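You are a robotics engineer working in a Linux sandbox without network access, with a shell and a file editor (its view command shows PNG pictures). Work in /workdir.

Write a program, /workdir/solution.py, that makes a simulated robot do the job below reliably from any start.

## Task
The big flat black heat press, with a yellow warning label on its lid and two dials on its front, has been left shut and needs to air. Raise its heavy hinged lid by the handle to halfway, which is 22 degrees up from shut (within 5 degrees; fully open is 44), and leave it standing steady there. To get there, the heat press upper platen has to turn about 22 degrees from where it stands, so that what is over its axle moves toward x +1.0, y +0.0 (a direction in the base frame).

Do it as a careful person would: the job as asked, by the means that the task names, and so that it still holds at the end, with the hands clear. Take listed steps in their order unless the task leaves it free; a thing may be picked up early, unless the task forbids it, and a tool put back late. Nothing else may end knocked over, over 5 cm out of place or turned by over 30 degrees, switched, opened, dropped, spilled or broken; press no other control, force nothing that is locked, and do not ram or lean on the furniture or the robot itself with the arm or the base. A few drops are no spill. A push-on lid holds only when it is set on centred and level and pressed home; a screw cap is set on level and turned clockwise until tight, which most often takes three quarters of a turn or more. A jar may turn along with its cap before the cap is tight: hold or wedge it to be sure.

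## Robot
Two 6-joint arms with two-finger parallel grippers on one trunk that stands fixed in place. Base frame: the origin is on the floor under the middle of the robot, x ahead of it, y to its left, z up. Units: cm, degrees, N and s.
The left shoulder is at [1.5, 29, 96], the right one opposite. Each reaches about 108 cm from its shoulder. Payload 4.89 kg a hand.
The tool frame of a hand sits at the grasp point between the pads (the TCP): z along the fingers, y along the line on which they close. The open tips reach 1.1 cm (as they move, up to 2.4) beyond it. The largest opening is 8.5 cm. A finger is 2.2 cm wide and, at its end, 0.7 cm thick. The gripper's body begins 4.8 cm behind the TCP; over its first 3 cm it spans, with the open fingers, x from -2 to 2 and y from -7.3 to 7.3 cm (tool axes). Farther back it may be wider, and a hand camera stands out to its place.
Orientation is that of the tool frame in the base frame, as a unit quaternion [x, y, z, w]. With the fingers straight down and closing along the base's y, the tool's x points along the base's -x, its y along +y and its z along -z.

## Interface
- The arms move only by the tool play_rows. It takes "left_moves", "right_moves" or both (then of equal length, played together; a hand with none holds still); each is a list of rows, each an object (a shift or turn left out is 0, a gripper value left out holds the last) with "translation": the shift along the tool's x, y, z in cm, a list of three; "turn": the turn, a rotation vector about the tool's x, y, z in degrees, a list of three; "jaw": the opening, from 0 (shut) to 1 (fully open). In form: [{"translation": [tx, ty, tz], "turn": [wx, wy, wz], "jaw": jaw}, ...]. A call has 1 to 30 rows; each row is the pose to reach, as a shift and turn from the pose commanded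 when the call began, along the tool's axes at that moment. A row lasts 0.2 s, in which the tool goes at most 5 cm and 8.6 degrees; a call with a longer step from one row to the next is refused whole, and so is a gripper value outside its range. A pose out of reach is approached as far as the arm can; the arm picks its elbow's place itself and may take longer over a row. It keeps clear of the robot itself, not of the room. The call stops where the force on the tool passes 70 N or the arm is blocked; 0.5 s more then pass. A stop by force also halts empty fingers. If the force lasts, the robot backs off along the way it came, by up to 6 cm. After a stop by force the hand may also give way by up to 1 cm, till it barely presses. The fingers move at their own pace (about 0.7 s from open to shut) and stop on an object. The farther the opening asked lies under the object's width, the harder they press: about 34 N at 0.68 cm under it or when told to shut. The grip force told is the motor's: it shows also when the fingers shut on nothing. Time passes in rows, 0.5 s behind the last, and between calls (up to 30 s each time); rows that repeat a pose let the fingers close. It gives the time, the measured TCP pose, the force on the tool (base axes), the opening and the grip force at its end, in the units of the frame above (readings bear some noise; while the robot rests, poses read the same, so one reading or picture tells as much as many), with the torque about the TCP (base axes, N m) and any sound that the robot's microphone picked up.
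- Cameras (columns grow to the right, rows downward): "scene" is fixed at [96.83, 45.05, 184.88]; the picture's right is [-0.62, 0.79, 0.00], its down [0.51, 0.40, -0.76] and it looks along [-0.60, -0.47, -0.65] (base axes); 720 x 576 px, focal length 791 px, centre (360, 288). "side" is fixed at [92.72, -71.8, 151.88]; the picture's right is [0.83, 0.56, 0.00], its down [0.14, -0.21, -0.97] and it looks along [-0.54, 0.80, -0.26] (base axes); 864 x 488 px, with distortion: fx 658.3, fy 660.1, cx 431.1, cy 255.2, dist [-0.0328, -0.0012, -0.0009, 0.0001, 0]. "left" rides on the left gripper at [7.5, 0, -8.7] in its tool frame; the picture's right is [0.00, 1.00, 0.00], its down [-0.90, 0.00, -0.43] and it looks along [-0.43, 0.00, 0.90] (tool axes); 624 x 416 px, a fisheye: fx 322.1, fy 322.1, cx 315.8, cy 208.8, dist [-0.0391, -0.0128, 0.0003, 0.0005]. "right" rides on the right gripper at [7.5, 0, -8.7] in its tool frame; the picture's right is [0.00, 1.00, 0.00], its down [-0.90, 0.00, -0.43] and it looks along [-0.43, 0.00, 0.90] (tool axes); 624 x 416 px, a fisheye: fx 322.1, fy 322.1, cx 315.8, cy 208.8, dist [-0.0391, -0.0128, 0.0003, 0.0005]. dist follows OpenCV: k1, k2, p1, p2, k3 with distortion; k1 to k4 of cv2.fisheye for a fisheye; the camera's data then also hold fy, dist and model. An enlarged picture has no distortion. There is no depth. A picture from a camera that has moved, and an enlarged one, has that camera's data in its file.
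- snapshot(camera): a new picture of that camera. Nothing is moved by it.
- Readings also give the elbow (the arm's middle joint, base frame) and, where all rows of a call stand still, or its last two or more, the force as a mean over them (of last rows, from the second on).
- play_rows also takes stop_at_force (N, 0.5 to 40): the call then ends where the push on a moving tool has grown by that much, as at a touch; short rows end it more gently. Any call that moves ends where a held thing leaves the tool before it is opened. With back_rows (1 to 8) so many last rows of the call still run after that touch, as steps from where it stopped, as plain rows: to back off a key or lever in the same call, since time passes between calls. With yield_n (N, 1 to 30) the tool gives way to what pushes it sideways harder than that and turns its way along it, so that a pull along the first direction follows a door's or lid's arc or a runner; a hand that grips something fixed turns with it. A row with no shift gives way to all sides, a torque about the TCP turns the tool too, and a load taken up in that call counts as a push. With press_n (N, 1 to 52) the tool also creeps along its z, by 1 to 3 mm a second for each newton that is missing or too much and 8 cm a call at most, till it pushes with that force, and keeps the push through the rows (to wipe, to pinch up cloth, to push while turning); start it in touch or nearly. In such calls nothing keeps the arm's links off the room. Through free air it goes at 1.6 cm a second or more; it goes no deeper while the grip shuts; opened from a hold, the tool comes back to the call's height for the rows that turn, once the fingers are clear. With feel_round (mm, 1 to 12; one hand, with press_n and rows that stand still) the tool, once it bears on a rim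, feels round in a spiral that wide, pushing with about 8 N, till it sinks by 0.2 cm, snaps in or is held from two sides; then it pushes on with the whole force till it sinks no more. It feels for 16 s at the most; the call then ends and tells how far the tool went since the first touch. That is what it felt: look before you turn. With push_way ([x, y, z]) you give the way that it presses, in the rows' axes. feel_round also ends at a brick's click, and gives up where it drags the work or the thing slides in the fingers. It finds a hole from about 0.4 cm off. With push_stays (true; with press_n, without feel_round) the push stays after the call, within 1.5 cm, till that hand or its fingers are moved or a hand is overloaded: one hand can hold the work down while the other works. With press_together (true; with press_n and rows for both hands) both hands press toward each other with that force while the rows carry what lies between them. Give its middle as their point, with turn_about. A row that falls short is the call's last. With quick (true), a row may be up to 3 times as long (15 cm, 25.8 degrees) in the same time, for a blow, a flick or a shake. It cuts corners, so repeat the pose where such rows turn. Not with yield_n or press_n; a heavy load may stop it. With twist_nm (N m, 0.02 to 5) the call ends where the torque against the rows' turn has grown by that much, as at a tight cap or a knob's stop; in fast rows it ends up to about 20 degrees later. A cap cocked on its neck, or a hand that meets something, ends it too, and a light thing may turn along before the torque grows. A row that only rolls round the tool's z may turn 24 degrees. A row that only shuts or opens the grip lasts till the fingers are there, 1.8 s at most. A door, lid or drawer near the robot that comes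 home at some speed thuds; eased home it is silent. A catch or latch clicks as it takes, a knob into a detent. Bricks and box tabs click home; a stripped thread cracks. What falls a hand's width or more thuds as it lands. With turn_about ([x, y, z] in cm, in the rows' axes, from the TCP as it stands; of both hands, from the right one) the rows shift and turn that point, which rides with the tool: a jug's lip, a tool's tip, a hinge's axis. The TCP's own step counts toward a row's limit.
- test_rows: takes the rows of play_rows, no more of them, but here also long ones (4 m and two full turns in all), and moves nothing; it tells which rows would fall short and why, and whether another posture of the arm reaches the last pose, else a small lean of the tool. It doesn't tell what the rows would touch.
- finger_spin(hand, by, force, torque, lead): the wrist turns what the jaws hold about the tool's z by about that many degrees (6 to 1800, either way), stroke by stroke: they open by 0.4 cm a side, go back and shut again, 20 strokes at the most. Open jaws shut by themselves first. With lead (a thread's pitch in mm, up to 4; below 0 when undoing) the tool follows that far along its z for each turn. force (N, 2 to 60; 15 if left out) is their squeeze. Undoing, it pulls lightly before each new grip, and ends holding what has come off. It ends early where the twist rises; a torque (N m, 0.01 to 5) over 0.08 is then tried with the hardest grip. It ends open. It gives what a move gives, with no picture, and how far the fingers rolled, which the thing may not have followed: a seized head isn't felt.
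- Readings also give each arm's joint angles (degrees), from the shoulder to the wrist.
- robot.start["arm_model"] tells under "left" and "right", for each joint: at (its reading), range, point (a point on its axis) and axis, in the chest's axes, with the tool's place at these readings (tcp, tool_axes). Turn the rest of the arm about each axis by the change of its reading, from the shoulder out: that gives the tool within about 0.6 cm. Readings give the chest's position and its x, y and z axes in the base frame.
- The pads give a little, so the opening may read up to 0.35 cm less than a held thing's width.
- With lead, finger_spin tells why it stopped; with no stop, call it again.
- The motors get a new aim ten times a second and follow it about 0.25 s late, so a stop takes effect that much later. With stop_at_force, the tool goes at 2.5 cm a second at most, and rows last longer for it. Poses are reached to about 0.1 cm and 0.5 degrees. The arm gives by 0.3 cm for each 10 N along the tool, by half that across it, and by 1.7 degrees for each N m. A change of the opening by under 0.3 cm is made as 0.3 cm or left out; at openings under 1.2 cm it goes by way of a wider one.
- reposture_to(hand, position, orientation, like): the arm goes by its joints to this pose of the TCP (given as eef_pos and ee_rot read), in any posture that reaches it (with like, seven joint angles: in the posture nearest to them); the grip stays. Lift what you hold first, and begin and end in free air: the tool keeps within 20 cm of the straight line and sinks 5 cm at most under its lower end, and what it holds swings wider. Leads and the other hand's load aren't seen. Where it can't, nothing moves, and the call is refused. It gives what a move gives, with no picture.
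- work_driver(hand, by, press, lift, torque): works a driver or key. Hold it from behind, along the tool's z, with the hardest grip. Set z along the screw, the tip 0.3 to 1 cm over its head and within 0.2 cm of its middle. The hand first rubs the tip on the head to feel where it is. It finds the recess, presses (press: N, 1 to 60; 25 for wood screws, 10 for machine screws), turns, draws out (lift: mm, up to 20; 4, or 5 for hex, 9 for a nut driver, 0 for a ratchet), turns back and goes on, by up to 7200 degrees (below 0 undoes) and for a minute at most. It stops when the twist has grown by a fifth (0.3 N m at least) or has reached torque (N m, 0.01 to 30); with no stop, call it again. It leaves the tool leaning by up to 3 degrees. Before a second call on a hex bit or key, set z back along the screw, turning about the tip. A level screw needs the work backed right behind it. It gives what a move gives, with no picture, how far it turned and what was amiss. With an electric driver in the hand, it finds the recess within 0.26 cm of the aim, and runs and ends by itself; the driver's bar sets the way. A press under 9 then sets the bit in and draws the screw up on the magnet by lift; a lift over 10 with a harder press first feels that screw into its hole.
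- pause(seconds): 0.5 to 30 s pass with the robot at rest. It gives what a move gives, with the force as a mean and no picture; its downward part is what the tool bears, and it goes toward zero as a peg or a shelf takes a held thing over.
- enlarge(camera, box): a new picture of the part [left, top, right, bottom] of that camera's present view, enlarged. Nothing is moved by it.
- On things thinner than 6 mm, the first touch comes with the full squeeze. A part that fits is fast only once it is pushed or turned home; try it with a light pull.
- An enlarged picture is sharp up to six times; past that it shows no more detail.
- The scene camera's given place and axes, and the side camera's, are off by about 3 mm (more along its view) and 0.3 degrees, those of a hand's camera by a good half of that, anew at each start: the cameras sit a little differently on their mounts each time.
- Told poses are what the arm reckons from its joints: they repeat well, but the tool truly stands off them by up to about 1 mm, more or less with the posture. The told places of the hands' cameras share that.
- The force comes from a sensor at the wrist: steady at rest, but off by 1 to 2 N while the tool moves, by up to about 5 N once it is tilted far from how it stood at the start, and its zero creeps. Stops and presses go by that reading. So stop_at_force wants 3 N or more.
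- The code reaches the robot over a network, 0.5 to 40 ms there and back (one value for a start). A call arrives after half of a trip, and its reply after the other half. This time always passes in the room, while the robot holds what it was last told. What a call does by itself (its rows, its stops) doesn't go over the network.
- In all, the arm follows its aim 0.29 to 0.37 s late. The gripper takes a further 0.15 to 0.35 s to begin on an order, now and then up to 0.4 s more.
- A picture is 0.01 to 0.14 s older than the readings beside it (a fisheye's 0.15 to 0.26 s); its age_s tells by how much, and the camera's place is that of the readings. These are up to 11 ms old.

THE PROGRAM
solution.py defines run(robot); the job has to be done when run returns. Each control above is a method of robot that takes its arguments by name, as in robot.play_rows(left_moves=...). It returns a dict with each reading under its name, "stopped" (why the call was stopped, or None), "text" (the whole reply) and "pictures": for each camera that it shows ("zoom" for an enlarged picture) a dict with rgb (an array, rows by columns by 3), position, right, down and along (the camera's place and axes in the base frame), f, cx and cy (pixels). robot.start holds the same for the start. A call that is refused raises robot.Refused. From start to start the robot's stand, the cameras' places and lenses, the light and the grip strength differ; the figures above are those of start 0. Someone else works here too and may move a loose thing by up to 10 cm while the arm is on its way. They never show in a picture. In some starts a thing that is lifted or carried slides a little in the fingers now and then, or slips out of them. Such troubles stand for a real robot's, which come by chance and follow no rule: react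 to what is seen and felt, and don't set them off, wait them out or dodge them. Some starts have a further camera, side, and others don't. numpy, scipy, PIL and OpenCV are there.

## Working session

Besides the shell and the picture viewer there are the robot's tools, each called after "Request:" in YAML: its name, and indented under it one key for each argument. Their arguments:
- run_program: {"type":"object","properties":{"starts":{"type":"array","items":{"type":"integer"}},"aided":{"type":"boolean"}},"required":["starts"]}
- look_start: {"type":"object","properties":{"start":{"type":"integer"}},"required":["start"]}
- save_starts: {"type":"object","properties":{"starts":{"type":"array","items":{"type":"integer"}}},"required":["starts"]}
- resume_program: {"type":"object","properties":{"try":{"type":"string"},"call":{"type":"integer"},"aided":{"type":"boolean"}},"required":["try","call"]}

Start 0 reads:
time: 0.0
left_eef_pos: [34.35, 17.97, 135.29]
left_ee_rot: [-0.003, 1.0, -0.001, -0.002]
left_ft_force: [0.0, 0.0, 0.0]
left_ft_torque: [0.0, 0.0, 0.0]
left_gripper_width: 8.53
left_finger_force: 0.1
left_joint angles: [19.0, -10.7, 0.0, 67.0, 56.1, 89.8, 19.4]
left_elbow: [-1.7, 43.89, 137.8]
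right_eef_pos: [34.8, -17.25, 135.31]
right_ee_rot: [-0.001, 1.0, -0.001, 0.0]
right_ft_force: [0.0, 0.0, 0.0]
right_ft_torque: [0.0, 0.0, 0.0]
right_gripper_width: 8.53
right_finger_force: 0.1
right_joint angles: [20.1, -9.7, 0.0, 66.2, 56.5, 90.1, 20.0]
right_elbow: [-0.9, -43.8, 137.89]
chest position: [-0.0, 0.01, 95.99]
chest axes: [[1.0, -0.0002, 0.0], [0.0002, 1.0, 0.0], [0.0, 0.0, 1.0]]
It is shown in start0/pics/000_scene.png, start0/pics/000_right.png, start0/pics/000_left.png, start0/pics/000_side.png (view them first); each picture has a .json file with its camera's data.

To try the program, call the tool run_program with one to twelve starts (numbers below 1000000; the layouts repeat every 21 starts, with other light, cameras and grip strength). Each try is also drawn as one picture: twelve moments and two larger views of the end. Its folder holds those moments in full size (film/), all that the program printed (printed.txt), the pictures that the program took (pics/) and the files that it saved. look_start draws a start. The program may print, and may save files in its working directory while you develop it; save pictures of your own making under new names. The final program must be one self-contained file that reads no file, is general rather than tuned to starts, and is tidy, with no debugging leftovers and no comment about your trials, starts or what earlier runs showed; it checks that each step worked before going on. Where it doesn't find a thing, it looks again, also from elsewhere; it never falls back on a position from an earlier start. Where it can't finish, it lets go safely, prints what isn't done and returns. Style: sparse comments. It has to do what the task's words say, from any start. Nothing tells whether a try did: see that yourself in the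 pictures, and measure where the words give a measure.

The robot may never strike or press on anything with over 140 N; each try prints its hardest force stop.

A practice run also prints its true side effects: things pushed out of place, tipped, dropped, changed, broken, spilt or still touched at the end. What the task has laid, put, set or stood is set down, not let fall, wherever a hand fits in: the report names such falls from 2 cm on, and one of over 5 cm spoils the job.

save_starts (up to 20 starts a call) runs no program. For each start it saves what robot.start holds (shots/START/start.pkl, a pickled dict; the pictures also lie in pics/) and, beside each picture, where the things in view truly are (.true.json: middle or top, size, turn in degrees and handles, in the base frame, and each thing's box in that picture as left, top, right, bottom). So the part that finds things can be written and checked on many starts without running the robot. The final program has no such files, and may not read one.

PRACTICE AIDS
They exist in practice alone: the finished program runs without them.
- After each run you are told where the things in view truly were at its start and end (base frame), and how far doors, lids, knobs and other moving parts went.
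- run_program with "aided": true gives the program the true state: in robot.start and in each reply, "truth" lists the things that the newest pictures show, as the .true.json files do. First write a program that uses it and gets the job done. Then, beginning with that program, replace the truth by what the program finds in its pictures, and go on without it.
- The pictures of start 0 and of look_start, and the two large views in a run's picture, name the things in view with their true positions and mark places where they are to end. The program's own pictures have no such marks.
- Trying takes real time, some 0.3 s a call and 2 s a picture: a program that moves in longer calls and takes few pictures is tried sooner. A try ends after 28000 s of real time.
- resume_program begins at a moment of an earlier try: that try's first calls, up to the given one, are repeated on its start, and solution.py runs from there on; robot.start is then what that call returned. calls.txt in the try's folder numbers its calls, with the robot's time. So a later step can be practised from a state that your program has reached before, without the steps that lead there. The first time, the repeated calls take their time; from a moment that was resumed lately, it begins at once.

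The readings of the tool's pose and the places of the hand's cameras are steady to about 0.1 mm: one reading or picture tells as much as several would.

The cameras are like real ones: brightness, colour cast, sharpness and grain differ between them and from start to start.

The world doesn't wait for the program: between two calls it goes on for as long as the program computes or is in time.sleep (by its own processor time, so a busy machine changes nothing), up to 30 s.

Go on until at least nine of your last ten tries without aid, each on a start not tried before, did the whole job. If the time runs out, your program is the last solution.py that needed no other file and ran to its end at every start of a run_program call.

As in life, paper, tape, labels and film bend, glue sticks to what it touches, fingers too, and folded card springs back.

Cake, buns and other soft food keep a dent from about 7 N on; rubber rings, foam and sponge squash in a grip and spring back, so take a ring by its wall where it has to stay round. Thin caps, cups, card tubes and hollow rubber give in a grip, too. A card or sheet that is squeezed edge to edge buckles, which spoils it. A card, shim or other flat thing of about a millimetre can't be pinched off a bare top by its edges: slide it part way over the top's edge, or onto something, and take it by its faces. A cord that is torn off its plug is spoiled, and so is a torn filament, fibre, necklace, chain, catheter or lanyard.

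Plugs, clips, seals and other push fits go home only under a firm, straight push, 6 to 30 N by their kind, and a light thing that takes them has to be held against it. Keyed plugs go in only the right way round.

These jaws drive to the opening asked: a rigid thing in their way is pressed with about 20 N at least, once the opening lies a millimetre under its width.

```bash
cd /workdir; ls -laR . | head -50; for f in start0/pics/*.json; do echo $f; cat $f; echo; done; nproc; python3 -V
```

```text
.:
total 16
drwxr-xr-x  4 agent agent 4096 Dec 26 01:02 .
drwxr-xr-x 22 root  root  4096 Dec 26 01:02 ..
drwxr-xr-x  2 agent agent 4096 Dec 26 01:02 pics
drwxr-xr-x  3 agent agent 4096 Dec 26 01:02 start0

./pics:
total 8
drwxr-xr-x 2 agent agent 4096 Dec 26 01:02 .
drwxr-xr-x 4 agent agent 4096 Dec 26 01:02 ..

./start0:
total 12
drwxr-xr-x 3 agent agent 4096 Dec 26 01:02 .
drwxr-xr-x 4 agent agent 4096 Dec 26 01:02 ..
drwxr-xr-x 2 agent agent 4096 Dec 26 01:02 pics

./start0/pics:
total 1864
drwxr-xr-x 2 agent agent   4096 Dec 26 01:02 .
drwxr-xr-x 3 agent agent   4096 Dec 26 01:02 ..
-rw-r--r-- 1 agent agent    272 Jan  1  1970 000_left.json
-rw-r--r-- 1 agent agent 330166 Jan  1  1970 000_left.png
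-rw-r--r-- 1 agent agent    272 Jan  1  1970 000_right.json
-rw-r--r-- 1 agent agent 353281 Jan  1  1970 000_right.png
-rw-r--r-- 1 agent agent    194 Jan  1  1970 000_scene.json
-rw-r--r-- 1 agent agent 621312 Jan  1  1970 000_scene.png
-rw-r--r-- 1 agent agent    274 Jan  1  1970 000_side.json
-rw-r--r-- 1 agent agent 572937 Jan  1  1970 000_side.png
start0/pics/000_left.json
{"position": [26.82, 17.93, 143.94], "right": [-0.0069, 1.0, -0.0034], "down": [0.9039, 0.0077, 0.4278], "along": [0.4278, -0.0001, -0.9039], "f": 322.1, "cx": 315.8, "cy": 208.8, "fy": 322.1, "dist": [-0.0391, -0.0128, 0.0003, 0.0005], "model": "fisheye", "age_s": 0.176}
start0/pics/000_right.json
{"position": [27.36, -17.3, 144.06], "right": [-0.0017, 1.0, -0.0034], "down": [0.9023, 0.0031, 0.4313], "along": [0.4313, -0.0023, -0.9023], "f": 322.1, "cx": 315.8, "cy": 208.8, "fy": 322.1, "dist": [-0.0391, -0.0128, 0.0003, 0.0005], "model": "fisheye", "age_s": 0.199}
start0/pics/000_scene.json
{"position": [96.83, 45.05, 184.88], "right": [-0.6175, 0.7866, 0.0], "down": [0.514, 0.4035, -0.757], "along": [-0.5955, -0.4674, -0.6534], "f": 791.3, "cx": 360.0, "cy": 288.0, "age_s": 0.014}
start0/pics/000_side.json
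{"position": [92.72, -71.8, 151.88], "right": [0.8281, 0.5606, 0.0], "down": [0.1431, -0.2114, -0.9669], "along": [-0.542, 0.8006, -0.2553], "f": 658.3, "cx": 431.1, "cy": 255.2, "fy": 660.1, "dist": [-0.0328, -0.0012, -0.0009, 0.0001, 0], "model": "radial", "age_s": 0.036}
2
Python 3.13.15
```

View /workdir/start0/pics/000_scene.png

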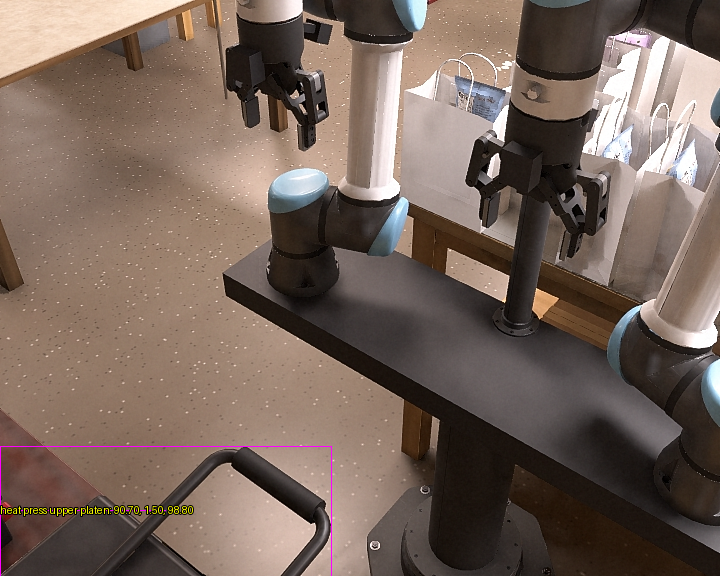

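View /workdir/start0/pics/000_side.png

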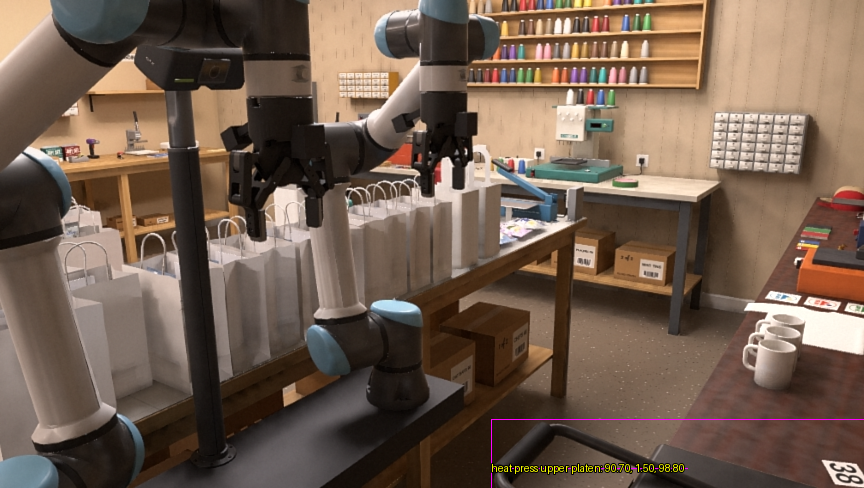

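View /workdir/start0/pics/000_left.png

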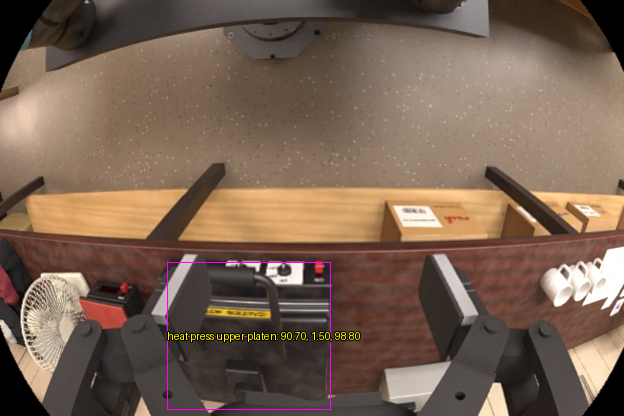

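View /workdir/start0/pics/000_right.png

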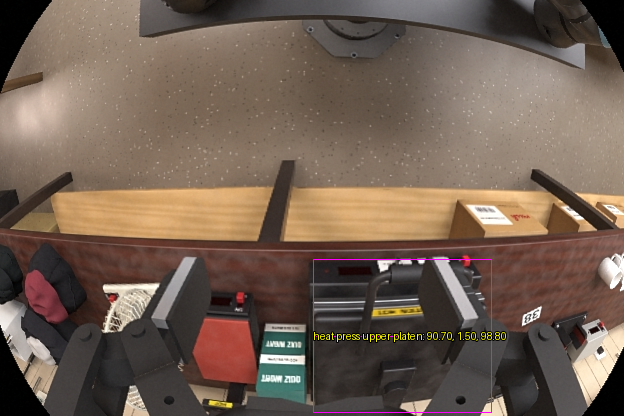

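Request:
save_starts:
  starts: [0,1,2,3,4,5,6,7,8,9]

```text
shots/0: start.pkl, pics/000_scene.true.json, pics/000_right.true.json, pics/000_left.true.json, pics/000_side.true.json
shots/1: start.pkl, pics/000_scene.true.json, pics/000_right.true.json, pics/000_left.true.json, pics/000_side.true.json
shots/2: start.pkl, pics/000_scene.true.json, pics/000_right.true.json, pics/000_left.true.json, pics/000_side.true.json
shots/3: start.pkl, pics/000_scene.true.json, pics/000_right.true.json, pics/000_left.true.json, pics/000_side.true.json
shots/4: start.pkl, pics/000_scene.true.json, pics/000_right.true.json, pics/000_left.true.json, pics/000_side.true.json
shots/5: start.pkl, pics/000_scene.true.json, pics/000_right.true.json, pics/000_left.true.json, pics/000_side.true.json
shots/6: start.pkl, pics/000_scene.true.json, pics/000_right.true.json, pics/000_left.true.json, pics/000_side.true.json
shots/7: start.pkl, pics/000_scene.true.json, pics/000_right.true.json, pics/000_left.true.json, pics/000_side.true.json
shots/8: start.pkl, pics/000_scene.true.json, pics/000_right.true.json, pics/000_left.true.json, pics/000_side.true.json
shots/9: start.pkl, pics/000_scene.true.json, pics/000_right.true.json, pics/000_left.true.json, pics/000_side.true.json
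```

```bash
cd /workdir; ls shots/0 shots/0/pics; cat shots/0/pics/*.true.json; python3 -c "
import pickle,pprint
s=pickle.load(open('shots/0/start.pkl','rb'))
for k,v in s.items():
    if k=='pictures':
        for c,p in v.items(): print(c,{a:(b.shape if a=='rgb' else b) for a,b in p.items()})
    else:
        print(k); pprint.pprint(v,width=180)
"; for i in 1 2 3 4 5 6 7 8 9; do echo $i; cat shots/$i/pics/000_right.true.json; echo; done
```

```text
shots/0:
pics
start.pkl

shots/0/pics:
000_left.json
000_left.png
000_left.true.json
000_right.json
000_right.png
000_right.true.json
000_scene.json
000_scene.png
000_scene.true.json
000_side.json
000_side.png
000_side.true.json
{"time_s": 0.0, "things": [{"name": "heat press upper platen", "centre": [90.7, 1.5, 98.8], "handles": [[58.5, 1.5, 103.0]], "moves": "turns", "axis": [0.0, 1.0, 0.0], "pivot": [115.5, 1.5, 102.0], "now": -0.0, "shut_open": [0.0, 44.0], "box": [167, 262, 330, 409]}]}{"time_s": 0.0, "things": [{"name": "heat press upper platen", "centre": [90.7, 1.5, 98.8], "handles": [[58.5, 1.5, 103.0]], "moves": "turns", "axis": [0.0, 1.0, 0.0], "pivot": [115.5, 1.5, 102.0], "now": -0.0, "shut_open": [0.0, 44.0], "box": [313, 259, 491, 412]}]}{"time_s": 0.0, "things": [{"name": "heat press upper platen", "centre": [90.7, 1.5, 98.8], "handles": [[58.5, 1.5, 103.0]], "moves": "turns", "axis": [0.0, 1.0, 0.0], "pivot": [115.5, 1.5, 102.0], "now": -0.0, "shut_open": [0.0, 44.0], "box": [0, 446, 331, 576]}]}{"time_s": 0.0, "things": [{"name": "heat press upper platen", "centre": [90.7, 1.5, 98.8], "handles": [[58.5, 1.5, 103.0]], "moves": "turns", "axis": [0.0, 1.0, 0.0], "pivot": [115.5, 1.5, 102.0], "now": -0.0, "shut_open": [0.0, 44.0], "box": [491, 419, 886, 515]}]}stopped
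None
text
('time: 0.0\n'
 'left_eef_pos: [34.35, 17.97, 135.29]\n'
 'left_ee_rot: [-0.003, 1.0, -0.001, -0.002]\n'
 'left_ft_force: [0.0, 0.0, 0.0]\n'
 'left_ft_torque: [0.0, 0.0, 0.0]\n'
 'left_gripper_width: 8.53\n'
 'left_finger_force: 0.1\n'
 'left_joint angles: [19.0, -10.7, 0.0, 67.0, 56.1, 89.8, 19.4]\n'
 'left_elbow: [-1.7, 43.89, 137.8]\n'
 'right_eef_pos: [34.8, -17.25, 135.31]\n'
 'right_ee_rot: [-0.001, 1.0, -0.001, 0.0]\n'
 'right_ft_force: [0.0, 0.0, 0.0]\n'
 'right_ft_torque: [0.0, 0.0, 0.0]\n'
 'right_gripper_width: 8.53\n'
 'right_finger_force: 0.1\n'
 'right_joint angles: [20.1, -9.7, 0.0, 66.2, 56.5, 90.1, 20.0]\n'
 'right_elbow: [-0.9, -43.8, 137.89]\n'
 'chest position: [-0.0, 0.01, 95.99]\n'
 'chest axes: [[1.0, -0.0002, 0.0], [0.0002, 1.0, 0.0], [0.0, 0.0, 1.0]]')
time
0.0
left_eef_pos
[34.35, 17.97, 135.29]
left_ee_rot
[-0.003, 1.0, -0.001, -0.002]
left_ft_force
[0.0, 0.0, 0.0]
left_ft_torque
[0.0, 0.0, 0.0]
left_gripper_width
8.53
left_finger_force
0.1
left_joint angles
[19.0, -10.7, 0.0, 67.0, 56.1, 89.8, 19.4]
left_elbow
[-1.7, 43.89, 137.8]
right_eef_pos
[34.8, -17.25, 135.31]
right_ee_rot
[-0.001, 1.0, -0.001, 0.0]
right_ft_force
[0.0, 0.0, 0.0]
right_ft_torque
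[0.0, 0.0, 0.0]
right_gripper_width
8.53
right_finger_force
0.1
right_joint angles
[20.1, -9.7, 0.0, 66.2, 56.5, 90.1, 20.0]
right_elbow
[-0.9, -43.8, 137.89]
chest position
[-0.0, 0.01, 95.99]
chest axes
[[1.0, -0.0002, 0.0], [0.0002, 1.0, 0.0], [0.0, 0.0, 1.0]]
scene {'position': array([ 96.83,  45.05, 184.88]), 'right': array([-0.6175,  0.7866,  0.    ]), 'down': array([ 0.514 ,  0.4035, -0.757 ]), 'along': array([-0.5955, -0.4674, -0.6534]), 'f': 791.3, 'cx': 360.0, 'cy': 288.0, 'age_s': 0.014, 'rgb': (576, 720, 3)}
right {'position': array([ 27.36, -17.3 , 144.06]), 'right': array([-0.0017,  1.    , -0.0034]), 'down': array([0.9023, 0.0031, 0.4313]), 'along': array([ 0.4313, -0.0023, -0.9023]), 'f': 322.1, 'cx': 315.8, 'cy': 208.8, 'fy': 322.1, 'dist': array([-0.0391, -0.0128,  0.0003,  0.0005]), 'model': 'fisheye', 'age_s': 0.199, 'rgb': (416, 624, 3)}
left {'position': array([ 26.82,  17.93, 143.94]), 'right': array([-0.0069,  1.    , -0.0034]), 'down': array([0.9039, 0.0077, 0.4278]), 'along': array([ 4.278e-01, -1.000e-04, -9.039e-01]), 'f': 322.1, 'cx': 315.8, 'cy': 208.8, 'fy': 322.1, 'dist': array([-0.0391, -0.0128,  0.0003,  0.0005]), 'model': 'fisheye', 'age_s': 0.176, 'rgb': (416, 624, 3)}
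side {'position': array([ 92.72, -71.8 , 151.88]), 'right': array([0.8281, 0.5606, 0.    ]), 'down': array([ 0.1431, -0.2114, -0.9669]), 'along': array([-0.542 ,  0.8006, -0.2553]), 'f': 658.3, 'cx': 431.1, 'cy': 255.2, 'fy': 660.1, 'dist': array([-0.0328, -0.0012, -0.0009,  0.0001,  0.    ]), 'model': 'radial', 'age_s': 0.036, 'rgb': (488, 864, 3)}
arm_model
{'left': {'at': [19.01, -10.74, 0.0, 67.01, 56.12, 89.81, 19.39],
          'axis': [[0.0, 0.0, -1.0], [0.3257, 0.9455, 0.0], [0.0, 0.0, 0.0], [0.3257, 0.9455, 0.0], [-0.3257, -0.9455, 0.0], [0.9455, -0.3257, -0.0028], [0.0037, 0.0023, 1.0]],
          'point': [[6.0, 42.0, 0.0], [1.5, 28.95, 0.0], [1.5, 28.95, 0.0], [-1.71, 43.92, 41.76], [29.11, 33.3, 63.52], [24.97, 21.29, 63.52], [34.39, 18.01, 53.49]],
          'range': [[-170.0, 170.0], [-95.0, 112.0], [0.0, 0.0], [2.0, 164.0], [-66.0, 273.0], [-170.0, 170.0], [-175.0, 175.0]],
          'slides': [False, False, False, False, False, False, False],
          'tcp': [34.34, 17.98, 39.29],
          'tool_axes': [[-1.0, -0.0067, 0.0037], [-0.0067, 1.0, -0.0022], [-0.0037, -0.0023, -1.0]]},
 'right': {'at': [20.11, -9.66, 0.0, 66.2, 56.51, 90.11, 20.02],
           'axis': [[0.0, 0.0, 1.0], [-0.3439, 0.939, 0.0], [0.0, 0.0, 0.0], [-0.3439, 0.939, 0.0], [0.3439, -0.939, 0.0], [-0.939, -0.3439, 0.0006], [0.0001, -0.002, -1.0]],
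           'point': [[6.0, -42.0, 0.0], [1.26, -29.04, 0.0], [1.26, -29.04, 0.0], [-0.94, -43.79, 41.9], [29.77, -32.55, 63.51], [25.41, -20.62, 63.51], [34.8, -17.21, 53.5]],
           'range': [[-170.0, 170.0], [-95.0, 112.0], [0.0, 0.0], [2.0, 164.0], [-66.0, 273.0], [-170.0, 170.0], [-175.0, 175.0]],
           'slides': [False, False, False, False, False, False, False],
           'tcp': [34.8, -17.23, 39.3],
           'tool_axes': [[-1.0, -0.0015, -0.0001], [-0.0015, 1.0, -0.002], [0.0001, -0.002, -1.0]]}}
1
{"time_s": 0.0, "things": [{"name": "heat press upper platen", "centre": [85.7, 6.5, 98.8], "handles": [[53.5, 6.5, 103.0]], "moves": "turns", "axis": [0.0, 1.0, 0.0], "pivot": [110.5, 6.5, 102.0], "now": -0.0, "shut_open": [0.0, 44.0], "box": [320, 225, 505, 402]}]}
2
{"time_s": 0.0, "things": [{"name": "heat press upper platen", "centre": [85.7, 1.5, 98.8], "handles": [[53.5, 1.5, 103.0]], "moves": "turns", "axis": [0.0, 1.0, 0.0], "pivot": [110.5, 1.5, 102.0], "now": -0.0, "shut_open": [0.0, 44.0], "box": [306, 219, 485, 404]}]}
3
{"time_s": 0.0, "things": [{"name": "heat press upper platen", "centre": [90.7, 1.5, 98.8], "handles": [[58.5, 1.5, 103.0]], "moves": "turns", "axis": [0.0, 1.0, 0.0], "pivot": [115.5, 1.5, 102.0], "now": -0.0, "shut_open": [0.0, 44.0], "box": [310, 257, 471, 407]}]}
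4
{"time_s": 0.0, "things": [{"name": "heat press upper platen", "centre": [85.7, 6.5, 98.8], "handles": [[53.5, 6.5, 103.0]], "moves": "turns", "axis": [0.0, 1.0, 0.0], "pivot": [110.5, 6.5, 102.0], "now": -0.0, "shut_open": [0.0, 44.0], "box": [293, 219, 487, 402]}]}
5
{"time_s": 0.0, "things": [{"name": "heat press upper platen", "centre": [85.7, 1.5, 98.8], "handles": [[53.5, 1.5, 103.0]], "moves": "turns", "axis": [0.0, 1.0, 0.0], "pivot": [110.5, 1.5, 102.0], "now": -0.0, "shut_open": [0.0, 44.0], "box": [301, 229, 491, 398]}]}
6
{"time_s": 0.0, "things": [{"name": "heat press upper platen", "centre": [90.7, 1.5, 98.8], "handles": [[58.5, 1.5, 103.0]], "moves": "turns", "axis": [0.0, 1.0, 0.0], "pivot": [115.5, 1.5, 102.0], "now": -0.0, "shut_open": [0.0, 44.0], "box": [289, 252, 458, 410]}]}
7
{"time_s": 0.0, "things": [{"name": "heat press upper platen", "centre": [85.7, 6.5, 98.8], "handles": [[53.5, 6.5, 103.0]], "moves": "turns", "axis": [0.0, 1.0, 0.0], "pivot": [110.5, 6.5, 102.0], "now": -0.0, "shut_open": [0.0, 44.0], "box": [323, 229, 508, 414]}]}
8
{"time_s": 0.0, "things": [{"name": "heat press upper platen", "centre": [85.7, 1.5, 98.8], "handles": [[53.5, 1.5, 103.0]], "moves": "turns", "axis": [0.0, 1.0, 0.0], "pivot": [110.5, 1.5, 102.0], "now": -0.0, "shut_open": [0.0, 44.0], "box": [306, 222, 488, 405]}]}
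9
{"time_s": 0.0, "things": [{"name": "heat press upper platen", "centre": [90.7, 1.5, 98.8], "handles": [[58.5, 1.5, 103.0]], "moves": "turns", "axis": [0.0, 1.0, 0.0], "pivot": [115.5, 1.5, 102.0], "now": -0.0, "shut_open": [0.0, 44.0], "box": [282, 250, 454, 405]}]}
```

```bash
cd /workdir; python3 -c "
from PIL import Image
import os
for cam in ['right','scene']:
    ims=[Image.open(f'shots/{i}/pics/000_{cam}.png') for i in range(9)]
    w,h=624,416
    M=Image.new('RGB',(w*3,h*3))
    for i,im in enumerate(ims): M.paste(im.resize((w,h)),((i%3)*w,(i//3)*h))
    M.save(f'm_{cam}.png')
"
python3 -c "
import pickle
for i in range(10):
    s=pickle.load(open(f'/workdir/shots/{i}/start.pkl','rb'))
    print(i,s['left_eef_pos'],s['right_eef_pos'],s['right_ee_rot'],s['chest position'],s['chest axes'][0],list(s['pictures']), s['pictures']['scene']['position'], s['pictures']['right']['f'])
"
```

```text
0 [34.35, 17.97, 135.29] [34.8, -17.25, 135.31] [-0.001, 1.0, -0.001, 0.0] [-0.0, 0.01, 95.99] [1.0, -0.0002, 0.0] ['scene', 'right', 'left', 'side'] [ 96.83  45.05 184.88] 322.1
1 [33.37, 19.78, 138.44] [36.45, -13.23, 135.33] [0.0, 1.0, 0.0, 0.0] [0.02, 0.01, 96.01] [1.0, 0.0, 0.0] ['scene', 'right', 'left', 'side'] [ 75.74  56.57 185.26] 322.1
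2 [33.97, 18.69, 137.86] [35.52, -15.62, 139.56] [0.0, 1.0, 0.0, 0.0] [-0.02, -0.01, 95.99] [1.0, -0.0002, 0.0] ['scene', 'right', 'left', 'side'] [ 92.32  44.69 185.82] 322.1
3 [35.79, 15.11, 135.31] [35.21, -16.26, 135.42] [0.0, 1.0, 0.001, 0.002] [0.01, -0.01, 96.0] [1.0, -0.0002, 0.0] ['scene', 'right', 'left', 'side'] [ 92.12  64.28 166.7 ] 322.1
4 [34.67, 17.49, 139.74] [37.9, -8.4, 135.3] [0.001, 1.0, 0.0, 0.0] [-0.01, -0.0, 95.98] [1.0, -0.0002, 0.0] ['scene', 'right', 'left', 'side'] [ 77.44  55.4  186.67] 322.1
5 [34.97, 16.95, 135.32] [35.78, -15.01, 135.29] [-0.001, 1.0, 0.0, -0.001] [0.0, -0.0, 96.01] [1.0, -0.0002, 0.0] ['scene', 'right', 'left', 'side'] [ 85.95  61.83 172.85] 322.1
6 [33.94, 18.81, 135.33] [36.7, -12.73, 135.3] [0.002, 1.0, 0.002, -0.001] [0.01, 0.02, 96.0] [1.0, -0.0002, 0.0] ['scene', 'right', 'left', 'side'] [ 63.81  71.64 171.1 ] 322.1
7 [34.54, 17.77, 139.88] [36.04, -14.29, 135.32] [0.0, 1.0, 0.0, 0.0] [0.01, -0.02, 96.0] [1.0, 0.0, 0.0] ['scene', 'right', 'left', 'side'] [ 69.69  56.9  185.32] 322.1
8 [35.99, 14.49, 139.21] [35.63, -15.42, 138.32] [0.0, 1.0, 0.0, 0.0] [-0.0, -0.01, 95.99] [1.0, -0.0002, 0.0] ['scene', 'right', 'left', 'side'] [ 82.62  62.6  171.99] 322.1
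9 [34.62, 17.65, 135.33] [37.17, -11.1, 135.25] [0.0, 1.0, 0.0, 0.0] [0.02, -0.01, 96.0] [1.0, -0.0002, 0.0] ['scene', 'right', 'left', 'side'] [ 76.42 -67.38 165.62] 322.1
```

View /workdir/m_right.png

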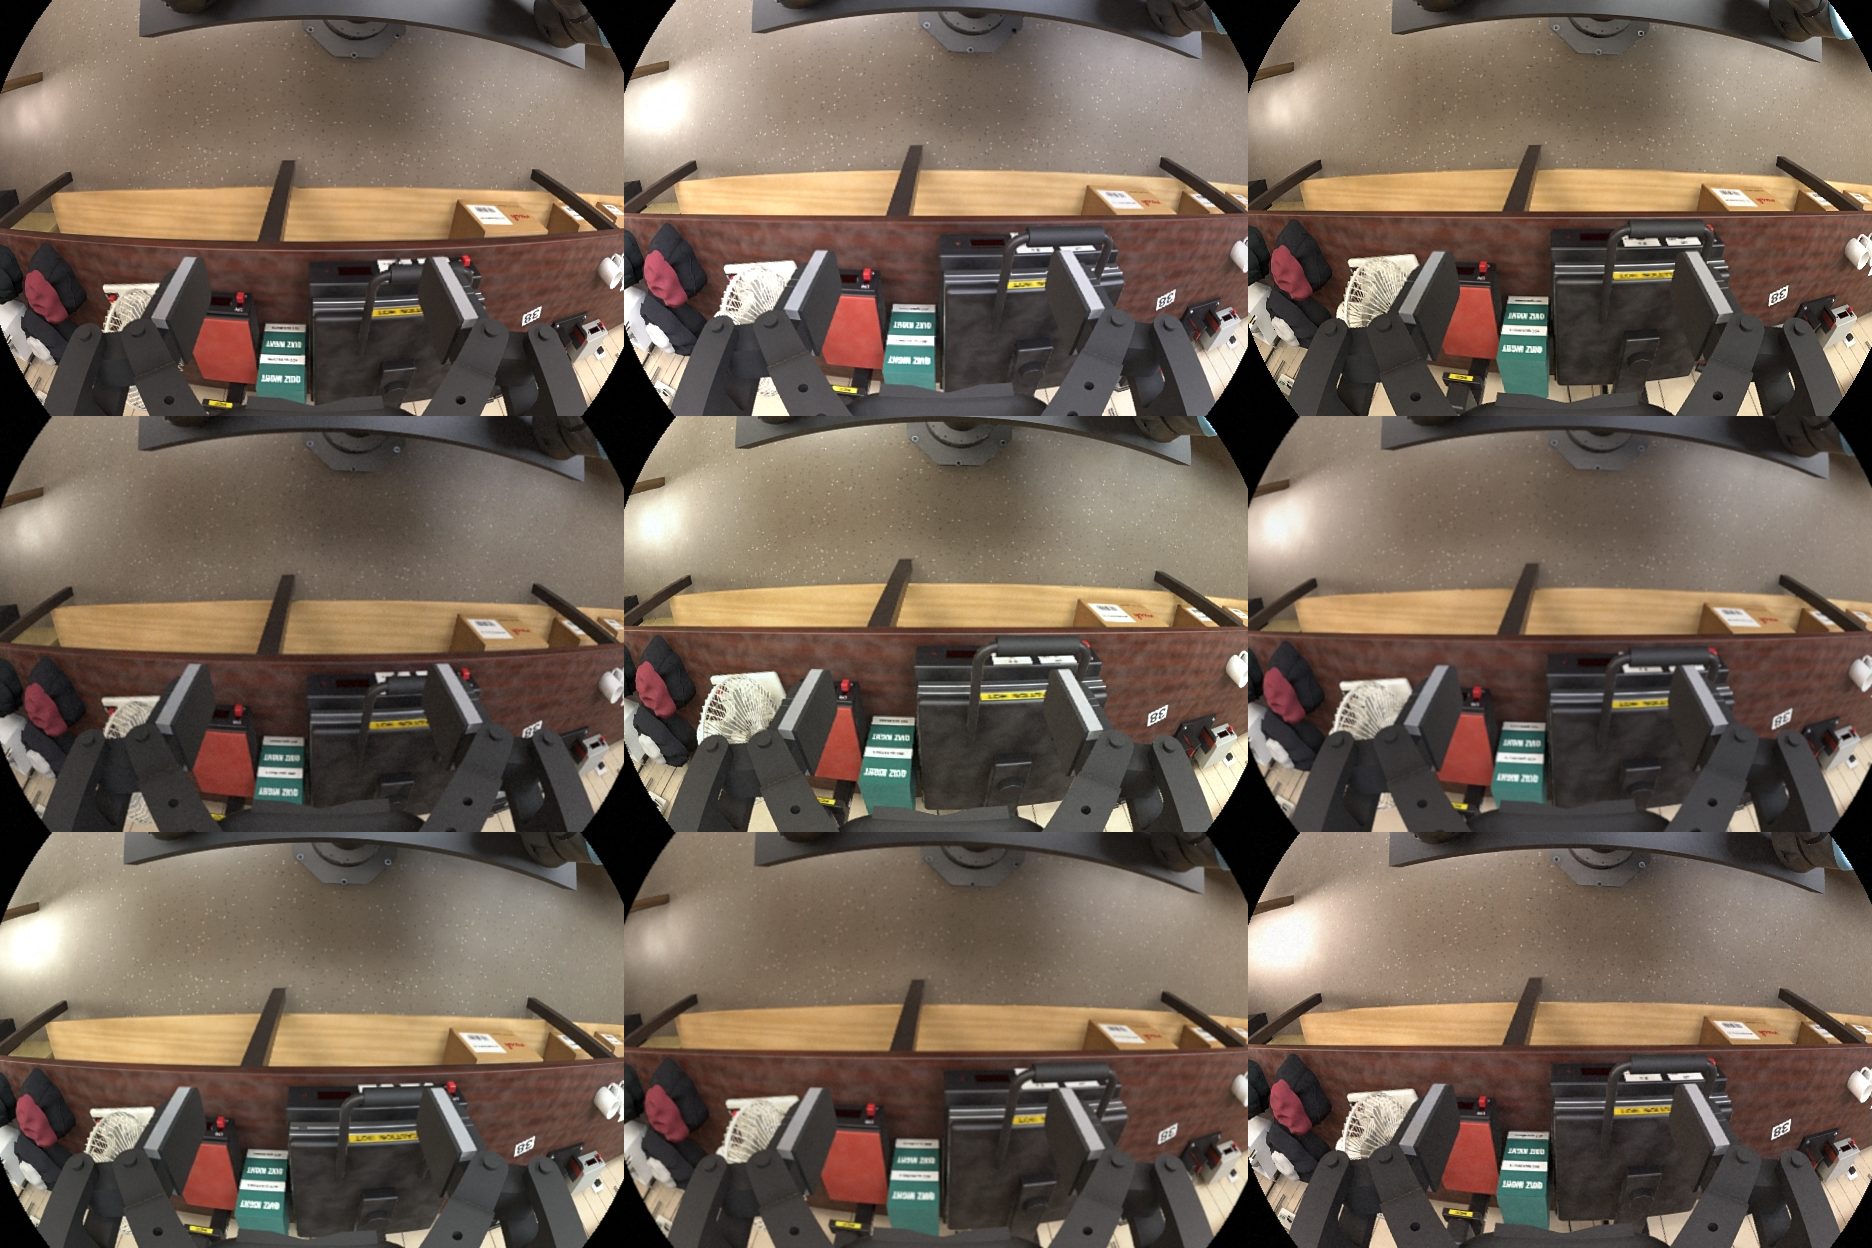

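View /workdir/m_scene.png

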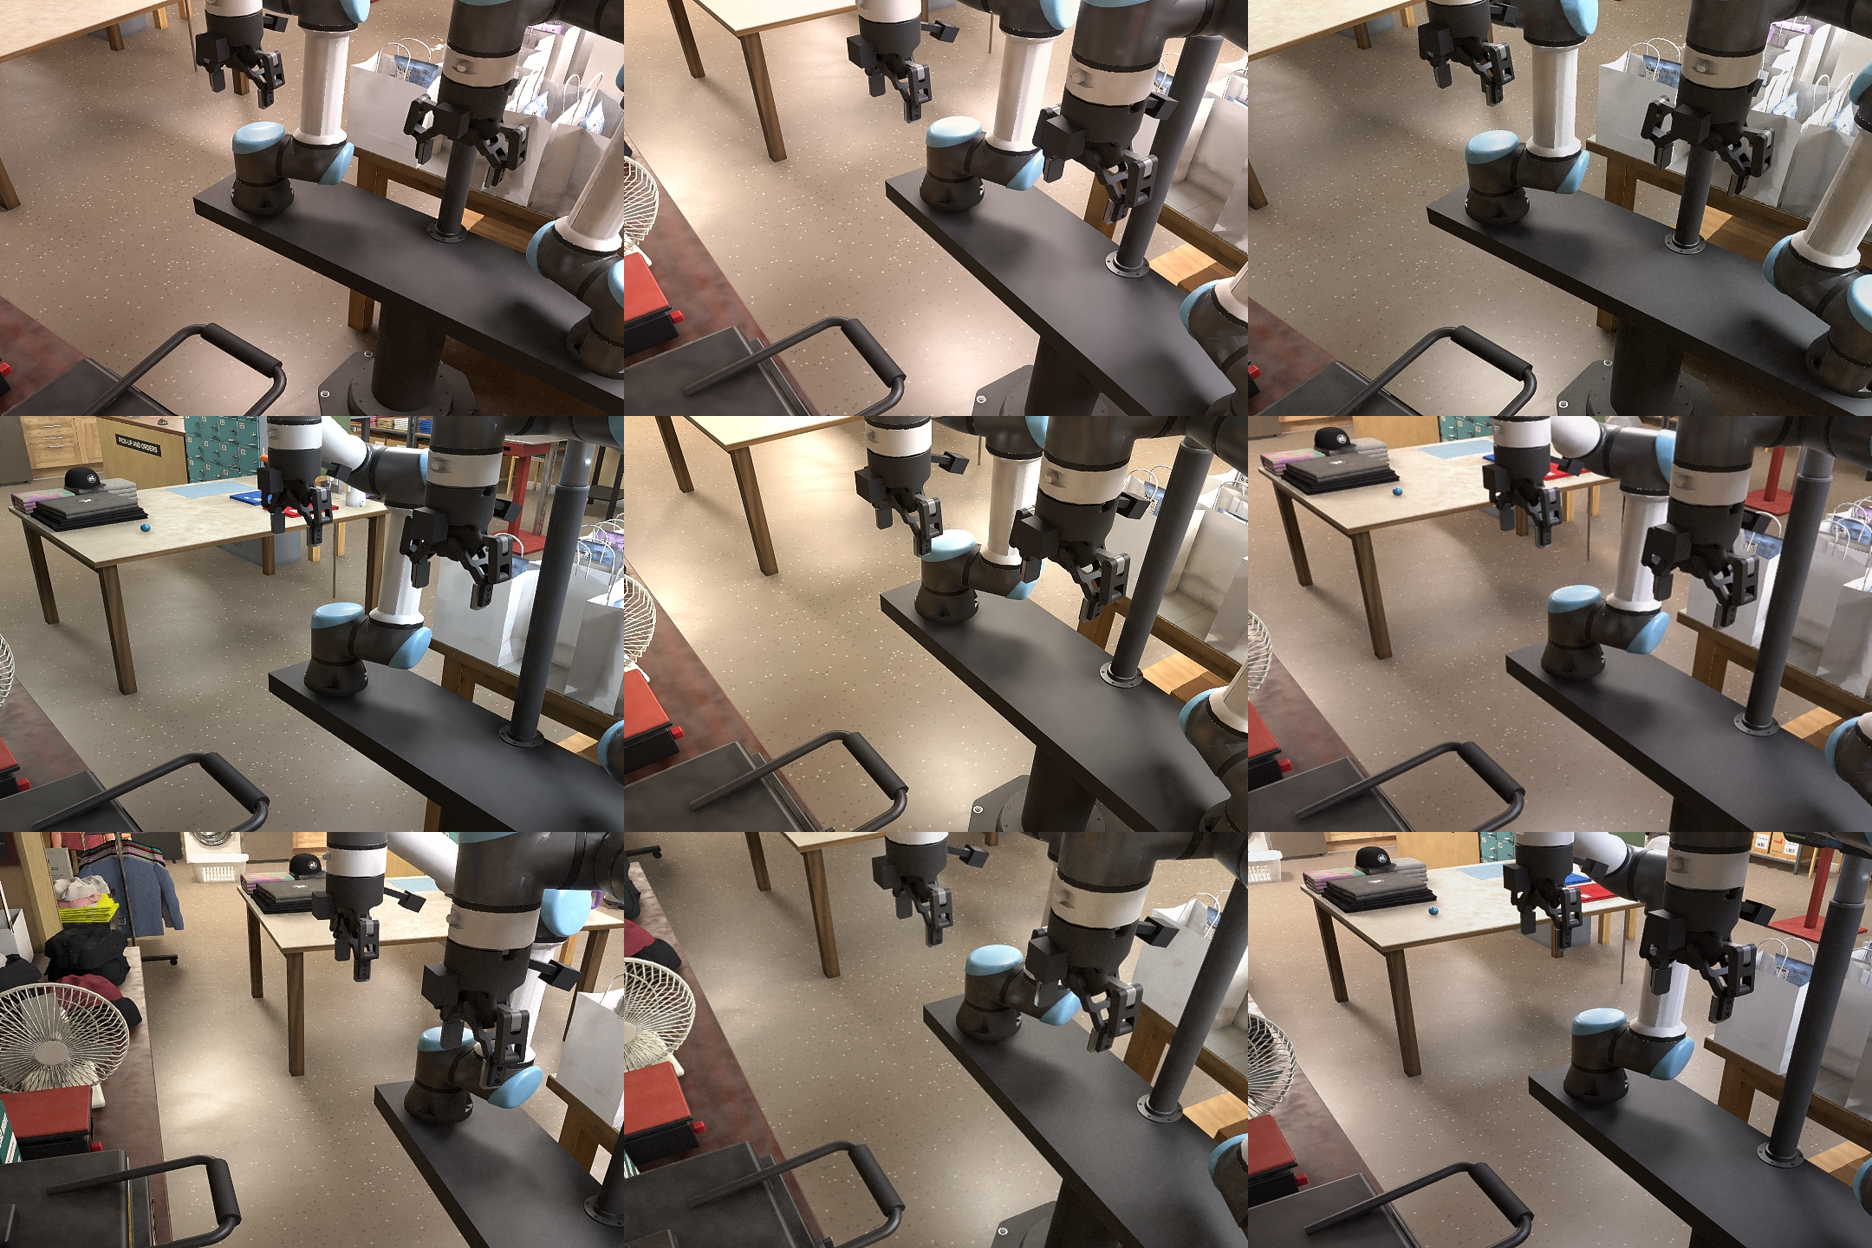

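Request:
save_starts:
  starts: [10,11,12,13,14,15,16,17,18,19,20]

```text
shots/10: start.pkl, pics/000_scene.true.json, pics/000_right.true.json, pics/000_left.true.json, pics/000_side.true.json
shots/11: start.pkl, pics/000_scene.true.json, pics/000_right.true.json, pics/000_left.true.json, pics/000_side.true.json
shots/12: start.pkl, pics/000_scene.true.json, pics/000_right.true.json, pics/000_left.true.json, pics/000_side.true.json
shots/13: start.pkl, pics/000_scene.true.json, pics/000_right.true.json, pics/000_left.true.json, pics/000_side.true.json
shots/14: start.pkl, pics/000_scene.true.json, pics/000_right.true.json, pics/000_left.true.json, pics/000_side.true.json
shots/15: start.pkl, pics/000_scene.true.json, pics/000_right.true.json, pics/000_left.true.json, pics/000_side.true.json
shots/16: start.pkl, pics/000_scene.true.json, pics/000_right.true.json, pics/000_left.true.json, pics/000_side.true.json
shots/17: start.pkl, pics/000_scene.true.json, pics/000_right.true.json, pics/000_left.true.json, pics/000_side.true.json
shots/18: start.pkl, pics/000_scene.true.json, pics/000_right.true.json, pics/000_left.true.json, pics/000_side.true.json
shots/19: start.pkl, pics/000_scene.true.json, pics/000_right.true.json, pics/000_left.true.json, pics/000_side.true.json
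shots/20: start.pkl, pics/000_scene.true.json, pics/000_right.true.json, pics/000_left.true.json, pics/000_side.true.json
```

```bash
cd /workdir; python3 -c "
import pickle,json
for i in range(21):
    s=pickle.load(open(f'/workdir/shots/{i}/start.pkl','rb'))
    t=json.load(open(f'/workdir/shots/{i}/pics/000_right.true.json'))['things']
    print(i,s['left_eef_pos'],s['right_eef_pos'],list(s['pictures']), s['pictures']['scene']['position'], s['pictures']['right']['rgb'].shape,s['pictures']['right']['f'], [(a['handles'],a['pivot'],a['axis'],a['now']) for a in t])
"
python3 -c "
from PIL import Image
im=Image.open('/workdir/shots/4/pics/000_right.png').crop((270,190,520,416)).resize((1250,1130),Image.LANCZOS); im.save('/workdir/c.png')"
```

```text
0 [34.35, 17.97, 135.29] [34.8, -17.25, 135.31] ['scene', 'right', 'left', 'side'] [ 96.83  45.05 184.88] (416, 624, 3) 322.1 [([[58.5, 1.5, 103.0]], [115.5, 1.5, 102.0], [0.0, 1.0, 0.0], -0.0)]
1 [33.37, 19.78, 138.44] [36.45, -13.23, 135.33] ['scene', 'right', 'left', 'side'] [ 75.74  56.57 185.26] (416, 624, 3) 322.1 [([[53.5, 6.5, 103.0]], [110.5, 6.5, 102.0], [0.0, 1.0, 0.0], -0.0)]
2 [33.97, 18.69, 137.86] [35.52, -15.62, 139.56] ['scene', 'right', 'left', 'side'] [ 92.32  44.69 185.82] (416, 624, 3) 322.1 [([[53.5, 1.5, 103.0]], [110.5, 1.5, 102.0], [0.0, 1.0, 0.0], -0.0)]
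3 [35.79, 15.11, 135.31] [35.21, -16.26, 135.42] ['scene', 'right', 'left', 'side'] [ 92.12  64.28 166.7 ] (416, 624, 3) 322.1 [([[58.5, 1.5, 103.0]], [115.5, 1.5, 102.0], [0.0, 1.0, 0.0], -0.0)]
4 [34.67, 17.49, 139.74] [37.9, -8.4, 135.3] ['scene', 'right', 'left', 'side'] [ 77.44  55.4  186.67] (416, 624, 3) 322.1 [([[53.5, 6.5, 103.0]], [110.5, 6.5, 102.0], [0.0, 1.0, 0.0], -0.0)]
5 [34.97, 16.95, 135.32] [35.78, -15.01, 135.29] ['scene', 'right', 'left', 'side'] [ 85.95  61.83 172.85] (416, 624, 3) 322.1 [([[53.5, 1.5, 103.0]], [110.5, 1.5, 102.0], [0.0, 1.0, 0.0], -0.0)]
6 [33.94, 18.81, 135.33] [36.7, -12.73, 135.3] ['scene', 'right', 'left', 'side'] [ 63.81  71.64 171.1 ] (416, 624, 3) 322.1 [([[58.5, 1.5, 103.0]], [115.5, 1.5, 102.0], [0.0, 1.0, 0.0], -0.0)]
7 [34.54, 17.77, 139.88] [36.04, -14.29, 135.32] ['scene', 'right', 'left', 'side'] [ 69.69  56.9  185.32] (416, 624, 3) 322.1 [([[53.5, 6.5, 103.0]], [110.5, 6.5, 102.0], [0.0, 1.0, 0.0], -0.0)]
8 [35.99, 14.49, 139.21] [35.63, -15.42, 138.32] ['scene', 'right', 'left', 'side'] [ 82.62  62.6  171.99] (416, 624, 3) 322.1 [([[53.5, 1.5, 103.0]], [110.5, 1.5, 102.0], [0.0, 1.0, 0.0], -0.0)]
9 [34.62, 17.65, 135.33] [37.17, -11.1, 135.25] ['scene', 'right', 'left', 'side'] [ 76.42 -67.38 165.62] (416, 624, 3) 322.1 [([[58.5, 1.5, 103.0]], [115.5, 1.5, 102.0], [0.0, 1.0, 0.0], -0.0)]
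10 [33.84, 19.07, 135.28] [37.89, -8.05, 135.35] ['scene', 'right', 'left', 'side'] [ 75.39 -64.69 164.76] (416, 624, 3) 322.1 [([[53.5, 6.5, 103.0]], [110.5, 6.5, 102.0], [0.0, 1.0, 0.0], -0.0)]
11 [35.71, 15.07, 139.51] [36.34, -13.46, 135.29] ['scene', 'right', 'left', 'side'] [ 89.66  61.34 170.86] (416, 624, 3) 322.1 [([[53.5, 1.5, 103.0]], [110.5, 1.5, 102.0], [0.0, 1.0, 0.0], -0.0)]
12 [35.29, 16.09, 138.34] [37.24, -10.8, 135.32] ['scene', 'right', 'left', 'side'] [ 87.31 -60.06 172.54] (416, 624, 3) 322.1 [([[58.5, 1.5, 103.0]], [115.5, 1.5, 102.0], [0.0, 1.0, 0.0], -0.0)]
13 [32.24, 21.64, 135.29] [36.32, -13.55, 138.94] ['scene', 'right', 'left', 'side'] [ 76.45  73.79 165.03] (416, 624, 3) 322.1 [([[53.5, 6.5, 103.0]], [110.5, 6.5, 102.0], [0.0, 1.0, 0.0], -0.0)]
14 [36.27, 13.61, 137.76] [35.53, -15.59, 135.34] ['scene', 'right', 'left', 'side'] [ 65.04  52.82 187.1 ] (416, 624, 3) 322.1 [([[53.5, 1.5, 103.0]], [110.5, 1.5, 102.0], [0.0, 1.0, 0.0], -0.0)]
15 [34.72, 17.32, 135.36] [38.07, -7.44, 135.34] ['scene', 'right', 'left', 'side'] [ 70.67  71.   172.73] (416, 624, 3) 322.1 [([[53.5, 6.5, 103.0]], [110.5, 6.5, 102.0], [0.0, 1.0, 0.0], -0.0)]
16 [35.19, 16.34, 135.34] [36.32, -13.6, 135.34] ['scene', 'right', 'left', 'side'] [ 94.18 -52.5  175.44] (416, 624, 3) 322.1 [([[53.5, 1.5, 103.0]], [110.5, 1.5, 102.0], [0.0, 1.0, 0.0], -0.0)]
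17 [34.99, 16.76, 135.3] [37.19, -10.93, 135.34] ['scene', 'right', 'left', 'side'] [ 81.2   59.11 180.43] (416, 624, 3) 322.1 [([[53.5, 1.5, 103.0]], [110.5, 1.5, 102.0], [0.0, 1.0, 0.0], -0.0)]
18 [34.95, 16.93, 140.54] [35.84, -14.89, 135.29] ['scene', 'right', 'left', 'side'] [ 73.64  72.4  163.4 ] (416, 624, 3) 322.1 [([[53.5, 1.5, 103.0]], [110.5, 1.5, 102.0], [0.0, 1.0, 0.0], -0.0)]
19 [36.06, 14.28, 135.3] [34.93, -16.83, 135.35] ['scene', 'right', 'left', 'side'] [ 92.59 -59.27 172.11] (416, 624, 3) 322.1 [([[53.5, 1.5, 103.0]], [110.5, 1.5, 102.0], [0.0, 1.0, 0.0], -0.0)]
20 [34.23, 18.23, 135.39] [37.32, -10.48, 135.31] ['scene', 'right', 'left', 'side'] [ 97.32 -49.48 173.72] (416, 624, 3) 322.1 [([[53.5, 1.5, 103.0]], [110.5, 1.5, 102.0], [0.0, 1.0, 0.0], -0.0)]
```

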